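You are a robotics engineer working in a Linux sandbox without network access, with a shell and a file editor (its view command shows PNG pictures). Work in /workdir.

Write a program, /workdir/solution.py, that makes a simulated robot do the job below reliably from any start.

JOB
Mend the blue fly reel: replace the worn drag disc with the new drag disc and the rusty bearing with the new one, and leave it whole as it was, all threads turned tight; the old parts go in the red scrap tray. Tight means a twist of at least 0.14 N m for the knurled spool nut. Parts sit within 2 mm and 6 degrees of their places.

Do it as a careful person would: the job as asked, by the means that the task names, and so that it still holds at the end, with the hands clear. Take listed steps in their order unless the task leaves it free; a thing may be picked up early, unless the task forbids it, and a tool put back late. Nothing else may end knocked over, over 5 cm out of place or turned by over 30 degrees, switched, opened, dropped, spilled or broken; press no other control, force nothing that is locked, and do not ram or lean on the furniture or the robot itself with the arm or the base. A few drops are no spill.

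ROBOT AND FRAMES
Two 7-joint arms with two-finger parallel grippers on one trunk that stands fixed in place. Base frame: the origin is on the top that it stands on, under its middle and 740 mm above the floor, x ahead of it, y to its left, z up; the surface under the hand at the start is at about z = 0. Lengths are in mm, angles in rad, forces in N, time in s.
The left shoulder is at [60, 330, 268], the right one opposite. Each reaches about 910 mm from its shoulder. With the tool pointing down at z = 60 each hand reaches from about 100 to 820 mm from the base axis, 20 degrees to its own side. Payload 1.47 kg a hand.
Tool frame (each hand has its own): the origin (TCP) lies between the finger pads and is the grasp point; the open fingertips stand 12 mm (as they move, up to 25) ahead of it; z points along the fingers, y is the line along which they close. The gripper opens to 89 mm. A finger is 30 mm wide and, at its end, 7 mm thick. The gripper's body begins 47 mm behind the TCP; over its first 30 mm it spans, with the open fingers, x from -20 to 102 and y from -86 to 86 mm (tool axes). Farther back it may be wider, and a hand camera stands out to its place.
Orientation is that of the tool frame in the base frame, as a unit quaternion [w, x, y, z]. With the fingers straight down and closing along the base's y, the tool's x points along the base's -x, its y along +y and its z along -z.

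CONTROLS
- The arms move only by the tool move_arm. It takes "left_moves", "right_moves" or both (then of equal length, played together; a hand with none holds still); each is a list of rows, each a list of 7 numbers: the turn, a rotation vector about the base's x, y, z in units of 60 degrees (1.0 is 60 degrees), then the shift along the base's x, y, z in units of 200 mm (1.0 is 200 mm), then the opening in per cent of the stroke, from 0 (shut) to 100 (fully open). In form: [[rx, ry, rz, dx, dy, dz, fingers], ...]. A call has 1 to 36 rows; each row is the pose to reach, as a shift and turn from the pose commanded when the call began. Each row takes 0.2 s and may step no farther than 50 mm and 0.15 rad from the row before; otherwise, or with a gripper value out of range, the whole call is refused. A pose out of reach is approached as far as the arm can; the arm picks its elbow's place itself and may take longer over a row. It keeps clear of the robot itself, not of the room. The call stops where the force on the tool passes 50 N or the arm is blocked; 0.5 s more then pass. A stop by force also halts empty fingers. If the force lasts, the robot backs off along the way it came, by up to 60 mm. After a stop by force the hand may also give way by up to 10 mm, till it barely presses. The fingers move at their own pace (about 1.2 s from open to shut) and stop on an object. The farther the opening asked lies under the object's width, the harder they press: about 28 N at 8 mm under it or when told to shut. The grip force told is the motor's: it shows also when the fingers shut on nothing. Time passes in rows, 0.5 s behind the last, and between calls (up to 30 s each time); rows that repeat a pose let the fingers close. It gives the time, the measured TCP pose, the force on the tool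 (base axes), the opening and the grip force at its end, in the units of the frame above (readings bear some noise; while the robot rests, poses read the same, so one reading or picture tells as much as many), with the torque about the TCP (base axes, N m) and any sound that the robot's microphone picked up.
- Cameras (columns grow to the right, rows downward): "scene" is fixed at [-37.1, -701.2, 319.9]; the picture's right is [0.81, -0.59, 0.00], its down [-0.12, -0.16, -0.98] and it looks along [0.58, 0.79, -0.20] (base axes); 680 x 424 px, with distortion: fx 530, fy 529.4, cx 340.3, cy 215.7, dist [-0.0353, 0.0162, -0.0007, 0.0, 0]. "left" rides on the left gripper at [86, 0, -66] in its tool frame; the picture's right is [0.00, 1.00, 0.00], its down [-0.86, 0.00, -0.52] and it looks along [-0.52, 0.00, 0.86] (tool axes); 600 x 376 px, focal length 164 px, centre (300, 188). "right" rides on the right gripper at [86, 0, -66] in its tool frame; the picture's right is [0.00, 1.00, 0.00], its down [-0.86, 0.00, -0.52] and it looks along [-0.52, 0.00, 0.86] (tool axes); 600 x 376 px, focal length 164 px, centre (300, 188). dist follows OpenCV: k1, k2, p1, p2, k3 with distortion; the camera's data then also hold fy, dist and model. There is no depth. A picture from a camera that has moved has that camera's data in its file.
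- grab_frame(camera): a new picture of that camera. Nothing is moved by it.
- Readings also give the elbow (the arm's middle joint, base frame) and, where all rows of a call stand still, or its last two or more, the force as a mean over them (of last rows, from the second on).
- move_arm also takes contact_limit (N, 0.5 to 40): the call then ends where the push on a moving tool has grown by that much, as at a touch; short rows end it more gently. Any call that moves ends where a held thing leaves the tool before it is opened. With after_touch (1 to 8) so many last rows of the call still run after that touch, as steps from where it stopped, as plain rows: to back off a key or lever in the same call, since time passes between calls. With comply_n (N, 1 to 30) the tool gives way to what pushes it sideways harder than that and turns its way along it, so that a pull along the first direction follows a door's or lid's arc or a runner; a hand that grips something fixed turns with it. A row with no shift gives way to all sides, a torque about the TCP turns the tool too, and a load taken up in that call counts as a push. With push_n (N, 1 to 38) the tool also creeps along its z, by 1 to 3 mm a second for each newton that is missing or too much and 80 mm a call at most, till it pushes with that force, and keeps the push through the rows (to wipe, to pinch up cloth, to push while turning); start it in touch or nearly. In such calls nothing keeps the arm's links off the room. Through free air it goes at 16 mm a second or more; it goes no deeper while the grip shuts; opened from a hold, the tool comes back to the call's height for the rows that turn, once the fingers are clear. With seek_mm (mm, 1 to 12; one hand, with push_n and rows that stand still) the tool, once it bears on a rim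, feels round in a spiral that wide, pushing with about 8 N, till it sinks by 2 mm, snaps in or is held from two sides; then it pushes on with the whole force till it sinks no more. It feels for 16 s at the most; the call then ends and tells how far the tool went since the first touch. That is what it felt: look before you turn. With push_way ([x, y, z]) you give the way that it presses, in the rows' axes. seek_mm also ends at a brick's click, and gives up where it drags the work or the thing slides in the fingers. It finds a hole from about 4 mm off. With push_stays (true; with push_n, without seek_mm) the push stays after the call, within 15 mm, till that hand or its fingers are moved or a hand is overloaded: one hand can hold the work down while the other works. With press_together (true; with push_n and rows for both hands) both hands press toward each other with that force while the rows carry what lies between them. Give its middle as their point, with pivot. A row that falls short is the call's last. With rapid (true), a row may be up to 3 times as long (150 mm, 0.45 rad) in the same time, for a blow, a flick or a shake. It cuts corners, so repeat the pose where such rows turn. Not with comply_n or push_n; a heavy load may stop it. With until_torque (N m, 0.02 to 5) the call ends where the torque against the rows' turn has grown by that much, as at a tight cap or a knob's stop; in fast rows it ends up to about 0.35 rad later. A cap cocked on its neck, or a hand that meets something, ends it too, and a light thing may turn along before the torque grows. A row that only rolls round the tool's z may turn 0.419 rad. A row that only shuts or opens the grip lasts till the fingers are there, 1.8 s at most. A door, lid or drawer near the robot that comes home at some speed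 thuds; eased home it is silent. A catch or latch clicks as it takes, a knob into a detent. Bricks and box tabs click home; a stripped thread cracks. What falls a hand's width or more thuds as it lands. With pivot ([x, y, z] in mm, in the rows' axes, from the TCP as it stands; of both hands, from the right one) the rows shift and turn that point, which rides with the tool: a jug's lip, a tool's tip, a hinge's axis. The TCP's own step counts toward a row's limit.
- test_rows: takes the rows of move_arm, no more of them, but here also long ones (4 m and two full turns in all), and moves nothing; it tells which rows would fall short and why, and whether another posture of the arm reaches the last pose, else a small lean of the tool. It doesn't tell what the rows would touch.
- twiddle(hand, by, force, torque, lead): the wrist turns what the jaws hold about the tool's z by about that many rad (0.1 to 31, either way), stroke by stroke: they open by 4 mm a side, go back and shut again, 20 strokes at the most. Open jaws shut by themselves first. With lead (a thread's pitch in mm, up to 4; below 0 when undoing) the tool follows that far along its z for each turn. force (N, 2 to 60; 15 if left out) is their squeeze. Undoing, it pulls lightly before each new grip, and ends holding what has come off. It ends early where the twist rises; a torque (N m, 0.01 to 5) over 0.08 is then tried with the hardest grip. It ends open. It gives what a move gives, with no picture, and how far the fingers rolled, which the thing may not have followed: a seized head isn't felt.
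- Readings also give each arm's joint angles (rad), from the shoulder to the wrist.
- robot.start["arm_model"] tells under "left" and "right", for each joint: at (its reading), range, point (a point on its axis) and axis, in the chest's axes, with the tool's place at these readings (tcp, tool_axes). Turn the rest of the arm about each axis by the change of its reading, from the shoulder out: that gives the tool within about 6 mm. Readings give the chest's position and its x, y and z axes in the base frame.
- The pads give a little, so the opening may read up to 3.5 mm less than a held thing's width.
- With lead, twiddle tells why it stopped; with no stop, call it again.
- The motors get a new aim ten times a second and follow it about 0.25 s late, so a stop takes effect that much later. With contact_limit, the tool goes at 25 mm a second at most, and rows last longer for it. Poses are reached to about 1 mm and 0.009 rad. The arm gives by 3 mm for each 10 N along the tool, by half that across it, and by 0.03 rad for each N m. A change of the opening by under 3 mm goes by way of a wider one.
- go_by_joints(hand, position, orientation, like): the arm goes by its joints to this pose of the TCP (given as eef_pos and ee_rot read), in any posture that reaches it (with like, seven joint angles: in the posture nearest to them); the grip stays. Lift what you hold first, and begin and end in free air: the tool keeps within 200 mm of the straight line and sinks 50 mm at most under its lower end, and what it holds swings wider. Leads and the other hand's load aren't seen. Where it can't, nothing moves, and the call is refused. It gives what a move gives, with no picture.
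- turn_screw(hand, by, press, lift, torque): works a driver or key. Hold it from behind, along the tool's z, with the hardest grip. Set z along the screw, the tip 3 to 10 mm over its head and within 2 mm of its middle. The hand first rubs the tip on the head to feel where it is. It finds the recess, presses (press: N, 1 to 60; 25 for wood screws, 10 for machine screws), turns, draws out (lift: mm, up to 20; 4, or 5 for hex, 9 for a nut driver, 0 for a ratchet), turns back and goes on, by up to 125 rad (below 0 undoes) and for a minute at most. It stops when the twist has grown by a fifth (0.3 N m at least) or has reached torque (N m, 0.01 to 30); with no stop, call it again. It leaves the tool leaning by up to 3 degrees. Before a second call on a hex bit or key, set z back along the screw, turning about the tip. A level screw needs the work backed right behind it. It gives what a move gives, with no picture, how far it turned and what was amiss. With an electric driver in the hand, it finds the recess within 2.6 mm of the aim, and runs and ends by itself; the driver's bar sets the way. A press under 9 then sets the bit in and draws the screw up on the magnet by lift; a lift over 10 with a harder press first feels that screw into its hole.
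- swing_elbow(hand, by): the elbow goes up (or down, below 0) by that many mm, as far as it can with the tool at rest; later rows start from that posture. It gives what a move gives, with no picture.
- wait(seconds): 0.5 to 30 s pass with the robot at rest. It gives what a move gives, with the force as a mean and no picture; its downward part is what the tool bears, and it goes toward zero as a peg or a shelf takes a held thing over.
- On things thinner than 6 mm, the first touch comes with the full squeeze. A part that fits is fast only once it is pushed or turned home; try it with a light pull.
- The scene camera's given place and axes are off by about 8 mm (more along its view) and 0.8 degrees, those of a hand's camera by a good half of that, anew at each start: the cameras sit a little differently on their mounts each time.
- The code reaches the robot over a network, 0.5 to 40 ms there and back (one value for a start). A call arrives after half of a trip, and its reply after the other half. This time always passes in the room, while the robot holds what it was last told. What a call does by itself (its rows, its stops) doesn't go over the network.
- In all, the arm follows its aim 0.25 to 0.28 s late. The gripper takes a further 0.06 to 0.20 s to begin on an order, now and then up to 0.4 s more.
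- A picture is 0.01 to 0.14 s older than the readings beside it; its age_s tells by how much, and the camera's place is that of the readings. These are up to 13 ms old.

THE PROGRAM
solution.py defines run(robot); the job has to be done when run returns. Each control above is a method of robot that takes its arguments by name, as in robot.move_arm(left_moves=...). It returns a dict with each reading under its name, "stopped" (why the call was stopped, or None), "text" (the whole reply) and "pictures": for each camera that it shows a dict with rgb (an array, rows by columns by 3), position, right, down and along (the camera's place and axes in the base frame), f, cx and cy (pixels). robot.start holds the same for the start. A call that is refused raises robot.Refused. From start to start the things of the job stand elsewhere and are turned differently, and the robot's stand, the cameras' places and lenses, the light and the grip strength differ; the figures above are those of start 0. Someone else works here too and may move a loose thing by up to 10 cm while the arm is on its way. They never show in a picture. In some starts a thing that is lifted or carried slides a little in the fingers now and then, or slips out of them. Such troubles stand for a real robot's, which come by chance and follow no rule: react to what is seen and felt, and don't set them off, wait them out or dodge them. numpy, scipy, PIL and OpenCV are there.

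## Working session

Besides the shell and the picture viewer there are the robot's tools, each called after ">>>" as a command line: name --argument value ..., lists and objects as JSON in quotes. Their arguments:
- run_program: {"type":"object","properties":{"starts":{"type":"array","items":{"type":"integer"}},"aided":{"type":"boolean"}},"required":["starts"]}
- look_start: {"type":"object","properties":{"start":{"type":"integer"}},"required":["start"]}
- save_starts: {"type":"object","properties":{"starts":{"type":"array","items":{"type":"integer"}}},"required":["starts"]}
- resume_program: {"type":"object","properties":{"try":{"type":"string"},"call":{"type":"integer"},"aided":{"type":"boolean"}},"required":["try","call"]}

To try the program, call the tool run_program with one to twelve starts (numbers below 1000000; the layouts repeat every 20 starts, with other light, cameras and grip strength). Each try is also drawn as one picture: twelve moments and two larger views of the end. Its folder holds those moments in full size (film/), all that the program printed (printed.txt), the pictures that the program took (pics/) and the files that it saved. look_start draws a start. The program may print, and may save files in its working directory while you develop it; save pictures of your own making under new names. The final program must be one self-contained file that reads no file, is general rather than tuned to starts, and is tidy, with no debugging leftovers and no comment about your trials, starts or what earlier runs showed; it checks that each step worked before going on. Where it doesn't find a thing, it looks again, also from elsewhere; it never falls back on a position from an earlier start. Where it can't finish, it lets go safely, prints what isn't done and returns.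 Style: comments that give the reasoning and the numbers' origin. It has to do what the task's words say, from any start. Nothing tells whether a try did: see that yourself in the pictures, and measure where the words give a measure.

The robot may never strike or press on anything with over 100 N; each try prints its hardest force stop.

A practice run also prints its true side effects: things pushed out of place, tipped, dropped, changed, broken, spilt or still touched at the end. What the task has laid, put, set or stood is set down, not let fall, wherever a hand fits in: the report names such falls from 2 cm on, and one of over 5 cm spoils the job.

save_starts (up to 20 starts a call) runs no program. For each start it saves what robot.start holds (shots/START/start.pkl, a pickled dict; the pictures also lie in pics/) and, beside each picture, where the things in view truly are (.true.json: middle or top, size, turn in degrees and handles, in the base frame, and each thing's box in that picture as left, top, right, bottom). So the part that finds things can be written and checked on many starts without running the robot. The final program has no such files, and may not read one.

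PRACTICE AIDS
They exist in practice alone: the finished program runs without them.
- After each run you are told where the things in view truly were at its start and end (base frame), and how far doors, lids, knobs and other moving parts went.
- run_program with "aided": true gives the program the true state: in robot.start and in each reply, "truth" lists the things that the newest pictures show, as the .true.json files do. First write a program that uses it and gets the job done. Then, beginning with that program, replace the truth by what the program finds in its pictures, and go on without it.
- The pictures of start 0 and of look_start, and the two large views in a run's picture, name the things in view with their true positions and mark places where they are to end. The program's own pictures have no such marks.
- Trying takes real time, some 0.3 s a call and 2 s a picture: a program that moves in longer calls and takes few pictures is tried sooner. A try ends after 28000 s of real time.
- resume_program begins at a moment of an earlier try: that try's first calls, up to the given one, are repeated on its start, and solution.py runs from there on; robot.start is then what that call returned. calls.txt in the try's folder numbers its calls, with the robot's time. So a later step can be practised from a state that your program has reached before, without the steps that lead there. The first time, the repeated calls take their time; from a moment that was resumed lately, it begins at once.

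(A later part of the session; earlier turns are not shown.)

View /workdir/pics/m1.png

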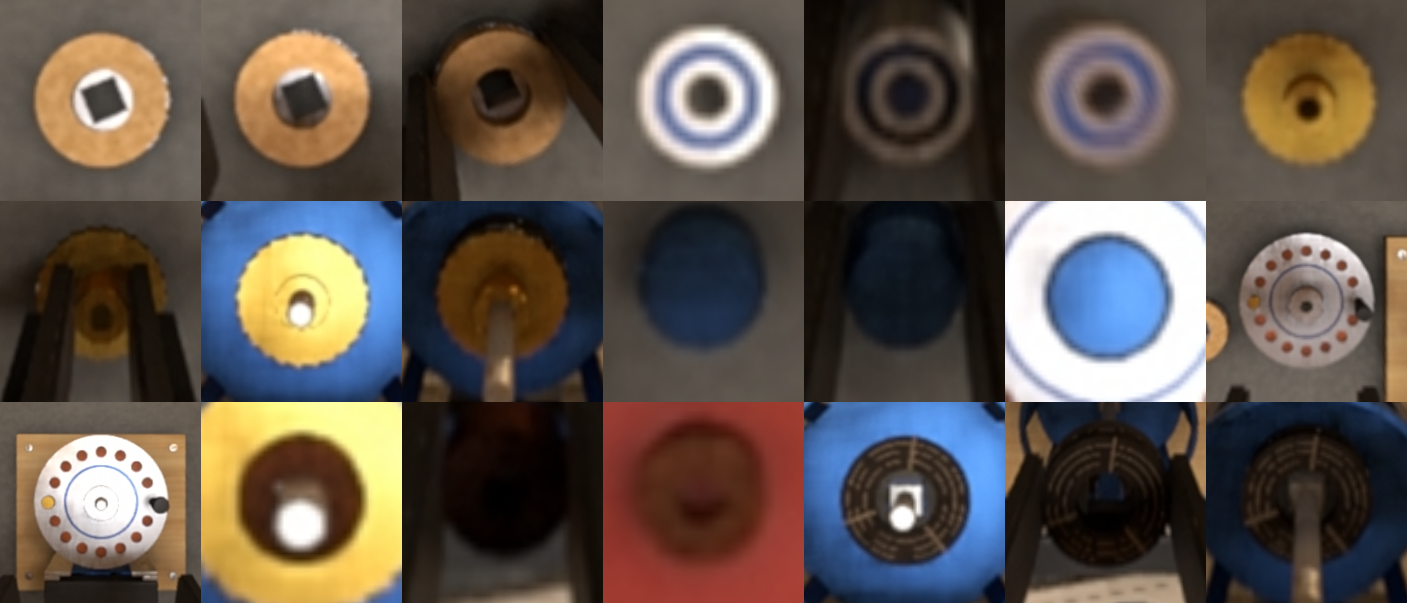

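```bash
cd /workdir; ls; ls src dev runs shots; cat src/10_head.py; nproc; free -g
```

```text
dev
pics
runs
shots
solution.py
src
start0
dev:
ba.py
common.py
e1.py
e2.py
e3.py
e4.py
e5.py
e6.py
lib0.py
mont.py
ov.py
t_prof.py
t_table.py
v0.py

runs:
002_start0
003_start0
004_start0
005_start0
006_start0
007_start3
008_start0

shots:
0
1
10
11
12
13
14
15
16
17
19
2
3
4
5
6
7
8
9

src:
10_head.py
20_arm.py
30_view.py
50_table.py
"""Mend the blue fly reel: swap its drag disc and its bearing.

The leaflet stacks the parts on the spindle in this order: drag disc (on a square seat), clutch
plate, bearing, spool, nut.  The program takes them off from the top, lays the good ones on free
table and the old ones in the tray, and builds the stack up again with the new ones.

Everything is found with the hand cameras, whose mounts are first calibrated on the reel.  A loose
thing is looked at again right before it is gripped, and each step is checked by the fingers'
opening, by the height at which the part bears, and in a picture.

Lengths are in mm, angles in rad, forces in N, all in the base frame unless said otherwise.
"""
from dataclasses import dataclass
from typing import NamedTuple

import cv2
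import numpy as np
from scipy import ndimage
from scipy.optimize import least_squares
from scipy.spatial.transform import Rotation

# The reel on its board, measured in pictures and by touch.  The reel's own frame has its origin on
# the spindle and its x towards the block that holds the reel's foot.
BOARD_FRONT, BOARD_BACK, BOARD_HALF_WIDTH, BOARD_TOP = -62.0, 95.0, 85.0, 10.0
SPINDLE_TOP = 74.0
REEL_TOP = 78.0
SPOOL_RING = 27.0             # radius of the blue line on the spool's face
HANDLE_ORBIT = 38.0           # from the spool's axis to its handle and its brass counterweight
THREAD_PITCH = 1.25
NUT_TORQUE = 0.23             # N m: the 0.14 asked for, plus four times the noise of the reading

TRAY_HALF = (70.0, 50.0)
TRAY_FLOOR, TRAY_RIM = 4.0, 22.0
LEAFLET_TOP = 265.0           # the tallest thing on the table

STROKE = 89.0                 # the gripper's full opening
ARM_SPAN = 635.0              # shoulder to wrist: 649 by the arm model, less a margin
WRIST_IN_TOOL = (76.0, 247.0)  # the wrist lies so far beside the tool's axis and behind the TCP
OVER_LEAFLET = 330.0          # a TCP height at which even the held spool clears the leaflet


class GiveUp(Exception):
    """The job cannot go on."""


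class Setback(Exception):
    """A step did not work out; it can be tried again after a new look."""


def unit(angle):
    return np.stack([np.cos(angle), np.sin(angle)], -1)


def angle_of(vector):
    return float(np.arctan2(vector[1], vector[0]))


def wrap(angle, period=2 * np.pi):
    return (angle + period / 2) % period - period / 2


def turned(points, angle):
    c, s = np.cos(angle), np.sin(angle)
    return np.asarray(points, float) @ np.array([[c, s], [-s, c]])


def at_height(xy, z):
    xy = np.asarray(xy, float)
    return np.concatenate([xy, np.broadcast_to(z, xy.shape[:-1])[..., None]], -1)


def length(vectors):
    return np.linalg.norm(vectors, axis=-1)


class Place(NamedTuple):
    """Where a thing lies on the table and how it is turned."""
    xy: np.ndarray
    yaw: float

    def to_base(self, points):
        return self.xy + turned(points, self.yaw)

    def box_distance(self, xy, half, middle=(0.0, 0.0)):
        """Distance of points from a rectangle that is given in this frame; negative inside."""
        beyond = np.abs(turned(xy - self.xy, -self.yaw) - middle) - half
        return length(np.maximum(beyond, 0)) + np.minimum(beyond.max(-1), 0)


def board_distance(reel, xy):
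    return reel.box_distance(xy, ((BOARD_BACK - BOARD_FRONT) / 2, BOARD_HALF_WIDTH),
                             ((BOARD_BACK + BOARD_FRONT) / 2, 0.0))


@dataclass(eq=False)
class Part:
    """A round part of the reel.  Its heights count from its own underside."""
    name: str
    radius: float
    face: float               # height of the upper edge of its widest circle
    height: float
    width: float              # diameter at which it is gripped
    grip_height: float        # height of the fingertips when it is gripped
    seat: float               # z of its underside in the whole reel
    on_spindle: bool = True
    xy: np.ndarray = None     # where it was last known to be
    level: float = 0.0        # z of what it lies on, when it is off the spindle


2
               total        used        free      shared  buff/cache   available
Mem:               3           0           3           0           0           3
Swap:              0           0           0
```

```bash
cd /workdir; cat src/20_arm.py; cat src/30_view.py; cat src/50_table.py
```

```text
# ------------------------------------------------------------------------------------------ arms

def tip_length(gap):
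    """How far the fingertips stand ahead of the TCP: they swing on 55 mm links, 12 mm when open."""
    return np.sqrt(55.0 ** 2 - (gap / 2 - 8.9) ** 2) - 29.75


class Pose(NamedTuple):
    """A tool pose with the fingers down.  The camera stands out towards heading, and a lean tips
    the fingers that way too, about the line along which they close."""
    xy: np.ndarray
    z: float
    heading: float
    lean: float = 0.0

    @property
    def position(self):
        return at_height(self.xy, self.z)

    @property
    def rotation(self):
        return Rotation.from_euler("ZXY", [self.heading, np.pi, self.lean])

    def at(self, z):
        return self._replace(z=z)


class Hand:
    """One arm.  Rows count from the commanded pose, which the readings only give to about 1 mm,
    so the hand keeps its own estimate of it: the aim."""

    def __init__(self, robot, side, readings):
        self.robot, self.side, self.readings = robot, side, readings
        self.sign = 1 if side == "left" else -1
        self.shoulder = np.array([60.0, 330.0 * self.sign])
        self.opening = STROKE
        self.mount = np.zeros(6)      # the camera's error: shift and turn in its own axes
        self.folded = False           # in a posture that only go_by_joints gets it out of
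        self.aim_position, self.aim_rotation = self.position, self.rotation

    def read(self, name):
        return self.readings[f"{self.side}_{name}"]

    @property
    def position(self):
        return np.array(self.read("eef_pos"), float)

    @property
    def rotation(self):
        return Rotation.from_quat(np.roll(self.read("ee_rot"), -1))

    @property
    def gap(self):
        return self.read("finger_gap")

    @property
    def pose(self):
        """The measured pose, its heading counted from the arm's own direction as the wrist is."""
        xy, x_axis = self.position[:2], self.rotation.apply([1, 0, 0])
        near = self.azimuth(xy) + self.sign * self.read("joint angles")[6] / 2
        return Pose(xy, self.position[2], near + wrap(angle_of(x_axis) - near), np.arcsin(x_axis[2]))

    def azimuth(self, xy):
        return angle_of(xy - self.shoulder)

    def distance(self, xy):
        return length(xy - self.shoulder)

    def ceiling(self, xy, lean=0.0):
        """The greatest TCP height over xy that the arm spans, or -inf if it spans none."""
        out, up = turned([-WRIST_IN_TOOL[0], WRIST_IN_TOOL[1]], lean)
        spare = ARM_SPAN ** 2 - (self.distance(xy) + out) ** 2
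        return 268.0 - up + np.sqrt(spare) if spare > 0 else -np.inf      # 268: the shoulder's z

    def lean_for(self, xy, z):
        """The least outward lean with which the hand gets to a place, or None."""
        return next((a for a in np.radians([0, 6, 10, 14, 18, 22, 26]) if self.ceiling(xy, a) >= z), None)

    def strain(self, xy):
        """How ill a place suits this arm.  Far out it is stretched; close in, the elbow swings
        out backwards, where a wall may be."""
        reach = self.distance(xy)
        return max(0.0, reach - 600.0) + 10 * max(0.0, reach - 690.0) + 2 * max(0.0, 330.0 - reach)

    def call(self, control, **arguments):
        """Runs a control that leaves the commanded pose wherever the tool ended."""
        reply = getattr(self.robot, control)(**arguments)
        self.readings.update(reply)
        self.aim_position, self.aim_rotation = self.position, self.rotation
        return reply

    def rows(self, poses):
        rows, before = [], np.zeros(3)
        for pose in poses:
            turn = (pose.rotation * self.aim_rotation.inv()).as_rotvec()
            if length(turn - before) > np.pi:       # go on past half a turn, not back round
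                turn -= 2 * np.pi * turn / length(turn)
            before = turn
            shift = pose.position - self.aim_position
            opening = np.clip(100 * self.opening / STROKE, 0, 100)
            rows.append([float(v) for v in (*turn / (np.pi / 3), *shift / 200, opening)])
        return {f"{self.side}_moves": rows}

    def play(self, poses, **options):
        """Moves through the poses.  Tells whether the hand got to the last one unhindered."""
        for first in range(0, len(poses), 20):
            piece = poses[first:first + 20]
            reply = self.call("move_arm", **self.rows(piece), **options)
            miss = self.position - piece[-1].position
            twist = (self.rotation * piece[-1].rotation.inv()).as_rotvec()
            if reply["stopped"] or length(miss) > 6 or length(twist) > 0.05:
                return False
            # The arm's error has a mean of zero, so a miss that stays is an error of the aim.
            self.aim_position = piece[-1].position + 0.3 * miss
            self.aim_rotation = Rotation.from_rotvec(0.3 * twist) * piece[-1].rotation
        return True

    def nudge(self, shift=(0.0, 0.0, 0.0)):
        """One row that only shifts the tool, or only moves the fingers."""
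        row = [0, 0, 0, *(float(v) / 200 for v in shift), float(np.clip(100 * self.opening / STROKE, 0, 100))]
        self.readings.update(self.robot.move_arm(**{f"{self.side}_moves": [row]}))
        self.aim_position = self.aim_position + shift

    def set_gap(self, opening):
        self.opening = opening
        self.nudge()

    def press(self, force, turn=0.0, rows=2, **options):
        """Pushes along the fingers with a force while turning about the vertical."""
        opening = float(100 * self.opening / STROKE)
        moves = [[0, 0, float(turn * k / rows / (np.pi / 3)), 0, 0, 0, opening] for k in range(1, rows + 1)]
        return self.call("move_arm", **{f"{self.side}_moves": moves}, push_n=force, **options)

    def path(self, start, *goals, step=36.0):
        """Poses from start through the goals, on arcs about the shoulder: these keep clear of
        the arm's own base and keep the wrist within its range."""
        def polar(pose):
            return np.array([self.distance(pose.xy), self.azimuth(pose.xy), *pose[1:]])
        poses = []
        for a, b in zip(map(polar, (start, *goals)), map(polar, goals)):
            change = b - a
            way = length([change[0], change[1] * max(a[0], b[0]), change[2]])
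            count = int(max(way / step, length(change[3:]) / 0.12)) + 1     # a row may turn 0.15
            for k in range(1, count + 1):
                reach, azimuth, *rest = a + change * k / count
                poses.append(Pose(self.shoulder + reach * unit(azimuth), *rest))
        return poses

    def go(self, goal, step=36.0, **options):
        now = self.pose
        goal = goal._replace(heading=now.heading + wrap(goal.heading - now.heading))
        return self.play(self.path(now, goal, step=step), **options)

    def settle(self, goal, tolerance=0.35):
        """Brings the measured TCP onto the goal.  The arm keeps its error over steps of less than
        half a mm, so the last of it is taken out with such steps."""
        for _ in range(10):
            miss = goal.position - self.position
            if length(miss * [1, 1, 0.6]) < tolerance:
                return
            self.nudge(miss * (0.7 if length(miss) > 0.9 else min(1.0, 0.45 / length(miss))))

    def test(self, poses):
        """What the robot has against a path; empty if nothing."""
        sample = [poses[i] for i in np.unique(np.linspace(len(poses) - 1, 0, 30).astype(int))]
        text = self.robot.test_rows(**self.rows(sample))["text"]
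        return "" if "every row is in reach" in text else text

    def go_by_joints(self, goal, like):
        """Changes the arm's posture.  like holds the joints for an arm that points along x."""
        like = [like[0] - self.sign * self.azimuth(goal.xy), *like[1:]]
        try:
            reply = self.call("go_by_joints", hand=self.side, position=goal.position.tolist(),
                              orientation=np.roll(goal.rotation.as_quat(), 1).tolist(),
                              like=np.clip(like, -3.05, 3.05).tolist())
        except self.robot.Refused:
            return False
        return not reply["stopped"]

    def rest_pose(self):
        """High enough for the other arm to work underneath, and inside the shoulders' width."""
        azimuth = -0.09 * self.sign
        return Pose(self.shoulder + 420.0 * unit(azimuth), 500.0, azimuth)

    def look(self):
        """A picture may be older than the pose beside it, so the arm comes to rest first."""
        self.readings.update(self.robot.wait(seconds=0.5))
        return View(self.robot.grab_frame(camera=self.side)["pictures"][self.side], self)


# -------------------------------------------------------------------------------------- pictures

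class View:
    """A hand camera's picture.  Its colours are kept as logarithms relative to the grey table,
    which takes out exposure and colour cast: lightness, warmth (red over blue) and greenness."""

    def __init__(self, picture, hand):
        self.hand, self.picture = hand, picture
        self.rgb = np.asarray(picture["rgb"], np.float32)
        axes = np.array([picture["right"], picture["down"], picture["along"]], float).T
        self.given_axes = Rotation.from_matrix(axes).as_matrix()
        self.centre = np.array([picture["cx"], picture["cy"]]) - 0.5
        red, green, blue = np.log(self.rgb + 6).transpose(2, 0, 1)
        self.colours = np.dstack([(red + green + blue) / 3, red - blue, green - (red + blue) / 2])
        self.table = self.bare_table()
        if self.table.any():
            self.colours -= np.median(self.colours[self.table], 0)

    def bare_table(self):
        """The pixels of the table: large, smooth and grey.  Paper is greyish too, but it is cut
        into small pieces by its print, and lighter."""
        smooth = cv2.GaussianBlur(self.colours, (0, 0), 1.3)
        slope = np.sqrt(sum(np.gradient(smooth, axis=k) ** 2 for k in (0, 1)).sum(-1))
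        light, warm, green = smooth.transpose(2, 0, 1)
        grey = (slope < 0.035) & (np.abs(warm - 0.15) < 0.32) & (np.abs(green) < 0.1) & (light > 3.5)
        grey[305:] = False            # the gripper's own grey body
        labels, count = ndimage.label(ndimage.binary_opening(grey, iterations=2))
        if count == 0:
            return labels > 0
        sizes = np.bincount(labels.ravel())
        lightness = np.bincount(labels.ravel(), light.ravel()) / np.maximum(sizes, 1)
        sizes[0] = 0
        return ((sizes > 6000) & (np.abs(lightness - lightness[sizes.argmax()]) < 0.3))[labels]

    @property
    def position(self):
        return self.picture["position"] + self.given_axes @ self.hand.mount[:3]

    def project(self, points):
        """Columns and rows of points; far outside the picture for points behind the camera."""
        axes = self.given_axes @ cv2.Rodrigues(self.hand.mount[3:])[0]
        seen = (points - self.position) @ axes
        ahead = seen[..., 2:]
        return np.where(ahead > 1, self.centre + self.picture["f"] * seen[..., :2] / np.maximum(ahead, 1), -1e4)

    def sample(self, image, points, outside=0.0):
        """The image's values at a two-dimensional array of points."""
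        return self.sample_pixels(image, self.project(points), outside)

    @staticmethod
    def sample_pixels(image, pixels, outside=0.0):
        return cv2.remap(np.asarray(image, np.float32), np.clip(pixels, -1e4, 1e4).astype(np.float32), None,
                         cv2.INTER_LINEAR, borderValue=(outside,) * 4)


def grid(middle, half, cell):
    """A square of xy points; its rows run along x and its columns along y."""
    steps = np.arange(-int(half / cell), int(half / cell) + 1) * cell
    return middle + np.stack(np.meshgrid(steps, steps, indexing="ij"), -1)


# ------------------------------------------------------------------------------------- the bench

class Bench:
    """What stands where.  Whatever was never seen as bare table and is no known low thing counts
    as tall: the leaflet, bottles, walls, the robot's bases and the table's edges."""
    CELL = 5.0

    def __init__(self, parts):
        self.parts = parts
        self.reel = self.tray = None
        self.cells = grid(np.array([350.0, 0.0]), 750.0, self.CELL)
        self.bare = np.zeros(self.cells.shape[:2], bool)
        self.from_tall = np.zeros(self.bare.shape)

    def add(self, view):
        # Flat rays are left out: a pixel covers too much table there.
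        steep = length(self.cells - view.position[:2]) < 1.5 * view.position[2]
        self.bare |= steep & (view.sample(view.table, at_height(self.cells, 0.0)) > 0.5)
        low = self.bare.copy()
        if self.reel:
            low |= board_distance(self.reel, self.cells) < 20
        if self.tray:
            low |= self.tray.box_distance(self.cells, TRAY_HALF) < 15
        labels, _ = ndimage.label(~low)
        low |= np.bincount(labels.ravel())[labels] * self.CELL ** 2 < 80 ** 2      # small parts
        self.from_tall = self.CELL * (ndimage.distance_transform_edt(low) - ndimage.distance_transform_edt(~low))

    def lookup(self, field, xy):
        index = np.clip(np.round((xy - self.cells[0, 0]) / self.CELL).astype(int), 0, len(field) - 1)
        return field[index[..., 0], index[..., 1]]

    def room(self, points, but=None):
        """For each point, the level distance to the nearest thing that stands as high as it."""
        xy, z = points[..., :2], points[..., 2]
        things = [(self.lookup(self.from_tall, xy), LEAFLET_TOP)]
        if self.reel:
            things += [(board_distance(self.reel, xy), BOARD_TOP),
                       (self.reel.box_distance(xy, (65.0, 50.0), (15.0, 0.0)), REEL_TOP)]     # with its block
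        if self.tray:
            things.append((np.abs(self.tray.box_distance(xy, TRAY_HALF) + 3) - 3, TRAY_RIM))
        things += [(length(xy - part.xy) - part.radius, part.level + part.height) for part in self.parts
                   if part is not but and part.xy is not None and not part.on_spindle]
        return np.min([np.where(z < 1.1 * top, distance, np.inf) for distance, top in things], 0)

    def room_for_hand(self, pose, gap, but=None):
        """The least room round the fingers, their links, the gripper's body and the camera."""
        tip, half = tip_length(gap), gap / 2
        outline = [(x, y, z) for y, z in ((half, tip), (half + 7, tip), (half + 20, tip - 30), (half + 42, -30))
                   for x in (-15, 0, 15)] + [(-35, 50, -47), (60, 25, -47), (105, 25, -47)]
        outline = np.vstack([outline, np.array(outline) * [1, -1, 1]])
        return min(self.room(pose.position + pose.rotation.apply(outline), but).min(), 100.0)

    def spots(self, hand, part):
        """Places to lay a part down, best first, and their merits: near the reel, in easy reach,
        with room for the fingers, and for the whole hand beside tall things and the trunk."""
        xy = self.cells[::3, ::3][self.bare[::3, ::3]]
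        reach = hand.distance(xy)
        beside = self.room(at_height(xy, 0.0), part) - part.radius
        merit = (6 * np.minimum(beside, 45) + 30 * np.minimum(beside - 20, 0) - length(xy - self.reel.xy)
                 + 2 * np.minimum(self.lookup(self.from_tall, xy), 110) + 4 * np.minimum(length(xy), 190)
                 - 4 * np.maximum(np.abs(reach - 440) - 150, 0))
        order = np.argsort(-merit)
        return xy[order], merit[order]
```

```bash
cd /workdir; cat dev/common.py dev/v0.py dev/ba.py dev/mont.py
```

```text
import sys,pickle,glob,types,json,os,time
from PIL import Image
exec(''.join(open(f).read() for f in sorted(glob.glob('/workdir/src/*.py'))))
np.set_printoptions(suppress=True,linewidth=200,precision=2)
def tr(T,name):
    for t in T or []:
        if name==t['name']: return t
def sheet(ims,cols,out):
    H=max(i.shape[0] for i in ims); W=max(i.shape[1] for i in ims)
    ims=[np.pad(i,((0,H-i.shape[0]),(0,W-i.shape[1]),(0,0))) for i in ims]
    while len(ims)%cols: ims.append(ims[0]*0)
    Image.fromarray(np.vstack([np.hstack(ims[i:i+cols]) for i in range(0,len(ims),cols)]).astype(np.uint8)).save(out)
import numpy as np, cv2, pickle
from scipy.spatial.transform import Rotation as Rot
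from scipy.optimize import least_squares
from scipy import ndimage
from PIL import Image
class V:
    def __init__(s,f):
        P=pickle.load(open(f,'rb')); s.P=P; s.im=P['rgb'].astype(np.float32); s.name=f
        A=np.array([P['right'],P['down'],P['along']]).T; u,_,vt=np.linalg.svd(A); s.A0=u@vt; s.c0=np.array(P['position']); s.set(np.zeros(7))
    def set(s,m):
        s.A=s.A0@Rot.from_rotvec(m[3:6]).as_matrix(); s.c=s.c0+s.A0@m[:3]; s.f=s.P['f']*(1+m[6])
    def proj(s,X):
        q=(X-s.c)@s.A
        return q[...,:2]/q[...,2:]*s.f+[s.P['cx']-.5,s.P['cy']-.5]
    def samp(s,uv):
        uv=uv.astype(np.float32); return cv2.remap(s.im,uv[...,0],uv[...,1],cv2.INTER_CUBIC)
    def rect(s,c,z,half,res):
        a=np.arange(-half,half+1e-6,res); X,Y=np.meshgrid(c[0]-a,c[1]-a,indexing='ij')
        return np.clip(s.samp(s.proj(np.stack([X,Y,X*0+z],-1))),0,255).astype(np.uint8)
def find(v,P,T,reach,kind):
    uv=v.proj(P); t=v.proj(P+0.1*T)-uv; t/=np.linalg.norm(t,axis=1,keepdims=True)
    n=np.stack([-t[:,1],t[:,0]],1)   # outward for CCW curves seen from above
    s=np.arange(-reach-2,reach+2.01,0.25)
    pr=v.samp(uv[:,None]+s[None,:,None]*n[:,None])
    if kind=='line': g=ndimage.gaussian_filter1d(np.log(np.maximum(pr[...,0],0)+8),3,axis=1,order=2)*16
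    elif kind=='wood': g=-ndimage.gaussian_filter1d(pr[...,0]-0.5*pr[...,2],2.5,axis=1,order=1)*4
    else: g=np.linalg.norm(ndimage.gaussian_filter1d(pr,2.5,axis=1,order=1),axis=2)*4
    k=np.argmax(g[:,8:-8],1)+8; i=np.arange(len(P))
    a,b,c=g[i,k-1],g[i,k],g[i,k+1]; ok=(b>=a)&(b>=c)&(b>0.3*np.median(b))
    off=s[k]+0.25*0.5*(a-c)/np.minimum(a-2*b+c,-1e-9)
    return uv+off[:,None]*n,n,ok
def circle(r,z,n=60):
    a=np.linspace(0,2*np.pi,n,endpoint=False)
    return np.stack([r*np.cos(a),r*np.sin(a),a*0+z],1),np.stack([-np.sin(a),np.cos(a),a*0],1)
def seg(p,q,z,n=25):
    t=np.linspace(0.04,0.96,n)[:,None]; p=np.array([*p,z]); q=np.array([*q,z])
    return p+t*(q-p),np.tile((q-p)/np.linalg.norm(q-p),(n,1))
import sys; sys.path.insert(0,'dev')
from v0 import *
sp=['runs/002_start0/r%d.pkl'%i for i in range(1,6)]+['runs/005_start0/s%d.pkl'%i for i in (1,2,3,4)]
fs=sp+['runs/006_start0/%s%d.pkl'%(a,i) for a in 'ad' for i in (1,2,3)]
vs=[V(f) for f in fs]
def model(x,v):
    cx,cy,w,f,b,zb,rr,zr,ro,zo=x[7:]
    M=[(seg((-f,-w),(b,-w),zb),'wood'),(seg((b,w),(-f,w),zb),'wood'),(seg((-f,w),(-f,-w),zb),'wood'),(seg((b,-w),(b,-62),zb,5),'wood'),(seg((b,62),(b,w),zb,5),'wood')]
    if v.name in sp: M+=[(circle(rr,zr),'line'),(circle(ro,zo),'any')]
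    return [(P+[cx,cy,0],T,k) for (P,T),k in M]
x=np.array([0,-3,0,0,0,0,0,348,0,82,59,91,12,26.5,58,49,58.])
for reach in (5,3,2,1.5):
    obs=[]
    for v in vs:
        v.set(x[:7]); obs.append([find(v,P,T,reach,k) for P,T,k in model(x,v)])
    def res(x,sep=False):
        r=[]
        for v,o in zip(vs,obs):
            v.set(x[:7]); r.append([(((v.proj(P)-q)*n).sum(1))[ok] for (P,T,k),(q,n,ok) in zip(model(x,v),o)])
        return r if sep else np.concatenate(sum(r,[]))
    x=least_squares(res,x,loss='cauchy',f_scale=reach/8,x_scale='jac').x
    print(np.round(x[:3],2),np.round(np.degrees(x[3:6]),2),round(x[6],4),np.round(x[7:],2))
for v,r in zip(vs,res(x,True)): print(v.name[-6:],[ '%.2f/%.2f'%(np.median(a),np.median(abs(a))) for a in r if len(a)])
import sys,pickle,numpy as np,cv2
from PIL import Image
# usage: mont.py out cols scale [rot] files...
out=sys.argv[1]; cols=int(sys.argv[2]); sc=float(sys.argv[3]); fs=sys.argv[4:]
rot=False; crop=None
if fs[0]=='rot': rot=True; fs=fs[1:]
if fs[0].startswith('crop='): crop=[int(x) for x in fs[0][5:].split(',')]; fs=fs[1:]
ims=[]
for f in fs:
    im=pickle.load(open(f,'rb'))['rgb'] if f.endswith('.pkl') else np.array(Image.open(f).convert('RGB'))
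    if crop: im=im[crop[1]:crop[3],crop[0]:crop[2]]
    if rot: im=im[::-1,::-1]
    im=cv2.resize(np.ascontiguousarray(im),None,fx=sc,fy=sc,interpolation=cv2.INTER_CUBIC if sc>=1 else cv2.INTER_AREA)
    cv2.putText(im,f.split('/')[-1][:-4],(5,15),0,0.5,(0,255,0),1)
    ims.append(im)
H=max(i.shape[0] for i in ims); W=max(i.shape[1] for i in ims)
ims=[np.pad(i,((0,H-i.shape[0]),(0,W-i.shape[1]),(0,0))) for i in ims]
while len(ims)%cols: ims.append(ims[0]*0)
Image.fromarray(np.vstack([np.hstack(ims[i:i+cols]) for i in range(0,len(ims),cols)])).save(out)
```

```bash
cd /workdir; cat dev/lib0.py; ls runs/002_start0 runs/005_start0 runs/006_start0 runs/007_start3 runs/008_start0; ls shots/0 shots/0/pics; python -c "
import json
print(json.dumps(json.load(open('shots/0/pics/000_scene.true.json')))[:3000])"
```

```text
import numpy as np, pickle, time
from scipy.spatial.transform import Rotation as Rot
def quat2R(q): return Rot.from_quat([q[1],q[2],q[3],q[0]])
DOWN=quat2R([0,0,1,0])
def ori(yaw=0,pitch=0):
    return Rot.from_euler('z',yaw,degrees=True)*Rot.from_euler('y',pitch,degrees=True)*DOWN
def tip(g): return 12-42.04+np.sqrt(55**2-(35.465-(88.7-g)/2)**2)
def ptruth(rep):
    for t in rep.get('truth') or []:
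        if 'tray' in t['name'] or 'leaflet' in t['name'] or 'bottle' in t['name']: continue
        print('   T',{k:v for k,v in t.items() if k!='box'})
class Arm:
    def __init__(s,robot,side):
        s.r=robot; s.side=side; s.sync(robot.start); s.g=min(100,robot.start[side+'_finger_gap']/0.89)
        if robot.start[side+'_finger_force']>3: s.g=0
    def sync(s,rep):
        s.last=rep
        s.p=np.array(rep[s.side+'_eef_pos'],float); s.R=quat2R(rep[s.side+'_ee_rot'])
    def show(s,tag=''):
        r=s.last; k=s.side
        print(tag,r['clock'],r[k+'_eef_pos'],np.round((quat2R(r[k+'_ee_rot'])*DOWN.inv()).as_euler('xyz',degrees=True),1),'F',r[k+'_ft_force'],'T',r[k+'_wrist_torque'],'gap',r[k+'_finger_gap'],r[k+'_finger_force'],r['stopped'])
        for l in r['text'].split('\n'):
            if not l.startswith(('clock','left_','right_','chest','right joints','left joints')): print('      >',l)
    def call(s,name,**kw):
        rep=getattr(s.r,name)(**kw); s.sync(rep); s.show(name); return rep
    def go(s,p=None,R=None,g=None,step=40,hold=0,d=None,rstep=0.14,**kw):
        p=s.p if p is None else np.array(p,float); R=s.R if R is None else R
        if g is not None: s.g=min(100,g/0.89)
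        d=p-s.p if d is None else np.array(d,float); rv=(R*s.R.inv()).as_rotvec()
        n=int(max(1,np.ceil(np.linalg.norm(d)/step),np.ceil(np.linalg.norm(rv)/rstep)))
        rows=[list(rv*k/n/(np.pi/3))+list(d*k/n/200)+[s.g] for k in range(1,n+1)]
        rows+=[rows[-1]]*hold
        rep=s.r.move_arm(**{s.side+'_moves':[[float(x) for x in r] for r in rows]},**kw)
        s.sync(rep)
        s.show('go')
        return rep
    def pic(s,name,cam=None):
        cam=cam or s.side
        rep=s.r.grab_frame(camera=cam)
        P=dict(rep['pictures'][cam]); P['tcp']=s.last[s.side+'_eef_pos']; P['rot']=s.last[s.side+'_ee_rot']; P['truth']=rep.get('truth'); P['gap']=s.last[s.side+'_finger_gap']
        pickle.dump(P,open(name+'.pkl','wb')); print('pic',name); ptruth(rep)
        return rep
def tr(rep,name):
    for t in rep.get('truth') or []:
        if name in t['name']: return t
runs/002_start0:
b1.pkl
calls.txt
d1.pkl
d2.pkl
film
film.png
l1.pkl
leaf0.pkl
leaf1.pkl
leaf2.pkl
leaf3.pkl
pics
printed.txt
r1.pkl
r2.pkl
r3.pkl
r4.pkl
r5.pkl
solution.py

runs/005_start0:
calls.txt
film
film.png
n4.pkl
n5.pkl
n6.pkl
pics
printed.txt
s1.pkl
s2.pkl
s3.pkl
s4.pkl
solution.py

runs/006_start0:
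a1.pkl
a2.pkl
a3.pkl
b1.pkl
b2.pkl
b3.pkl
c1.pkl
c2.pkl
c3.pkl
calls.txt
d1.pkl
d2.pkl
d3.pkl
film
film.png
h31.pkl
h45.pkl
h52.pkl
h64.pkl
i31.pkl
i45.pkl
i52.pkl
i64.pkl
j31.pkl
j45.pkl
j52.pkl
j64.pkl
pics
printed.txt
solution.py

runs/007_start3:
calls.txt
film
film.png
log.txt
pics
printed.txt
solution.py
x12.pkl
x57.pkl

runs/008_start0:
calls.txt
film
film.png
g19.pkl
g22.pkl
g25.pkl
g28.pkl
g50.pkl
o19.pkl
o22.pkl
o25.pkl
o28.pkl
o50.pkl
p19.pkl
p22.pkl
p25.pkl
p28.pkl
p50.pkl
pics
printed.txt
q19.pkl
q22.pkl
q25.pkl
q28.pkl
q50.pkl
solution.py
t0.pkl
t1.pkl
t2.pkl
u.pkl
shots/0:
pics
start.pkl

shots/0/pics:
000_left.json
000_left.png
000_left.true.json
000_right.json
000_right.png
000_right.true.json
000_scene.json
000_scene.png
000_scene.true.json
{"time_s": 0.0, "things": [{"name": "new drag disc", "centre": [364.0, -241.0, 5.0], "size": [50.0, 50.0, 9.0], "yaw": -158.0, "tilt": 0, "foot_top_z": [0.0, 9.0], "box": [369, 354, 409, 379]}, {"name": "new bearing", "centre": [354.0, 125.0, 4.0], "size": [22.0, 22.0, 7.0], "yaw": -43.0, "tilt": 0, "foot_top_z": [0.0, 7.0], "box": [245, 286, 252, 294]}, {"name": "reel spool", "centre": [348.0, 0.0, 52.0], "size": [100.0, 100.0, 48.0], "yaw": -90.0, "tilt": 0, "foot_top_z": [28.0, 76.0], "box": [250, 262, 314, 308]}, {"name": "knurled spool nut", "centre": [348.0, 0.0, 72.0], "size": [28.0, 28.0, 12.0], "yaw": -90.0, "tilt": 0, "foot_top_z": [66.0, 78.0], "box": [273, 266, 291, 277]}, {"name": "red scrap tray", "top": [448.0, 300.0, 4.0], "size": [128.0, 88.0], "yaw": -93.0}, {"name": "scrap tray", "centre": [448.0, 300.0, 11.0], "size": [140.0, 100.0, 22.0], "yaw": -93.0, "tilt": 0, "foot_top_z": [0.0, 22.0], "box": [224, 242, 289, 272]}, {"name": "reel leaflet", "centre": [598.0, -26.0, 133.0], "size": [420.0, 193.0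, 265.0], "yaw": -80.0, "tilt": 0, "foot_top_z": [0.0, 265.0], "box": [295, 137, 545, 336]}]}
```

```bash
cd /workdir; python dev/mont.py /tmp/a.png 4 0.7 $(for i in 0 1 2 3 4 5 6 7 8 9 10 11 12 13 14 15 16 17 19; do ls shots/$i/pics/*_scene.png; done); python dev/mont.py /tmp/b.png 4 0.8 $(for i in 0 1 2 3 4 5 6 7 8 9 10 11 12 13 14 15 16 17 19; do ls shots/$i/pics/*_right.png; done)
```

```text
(no output)
```

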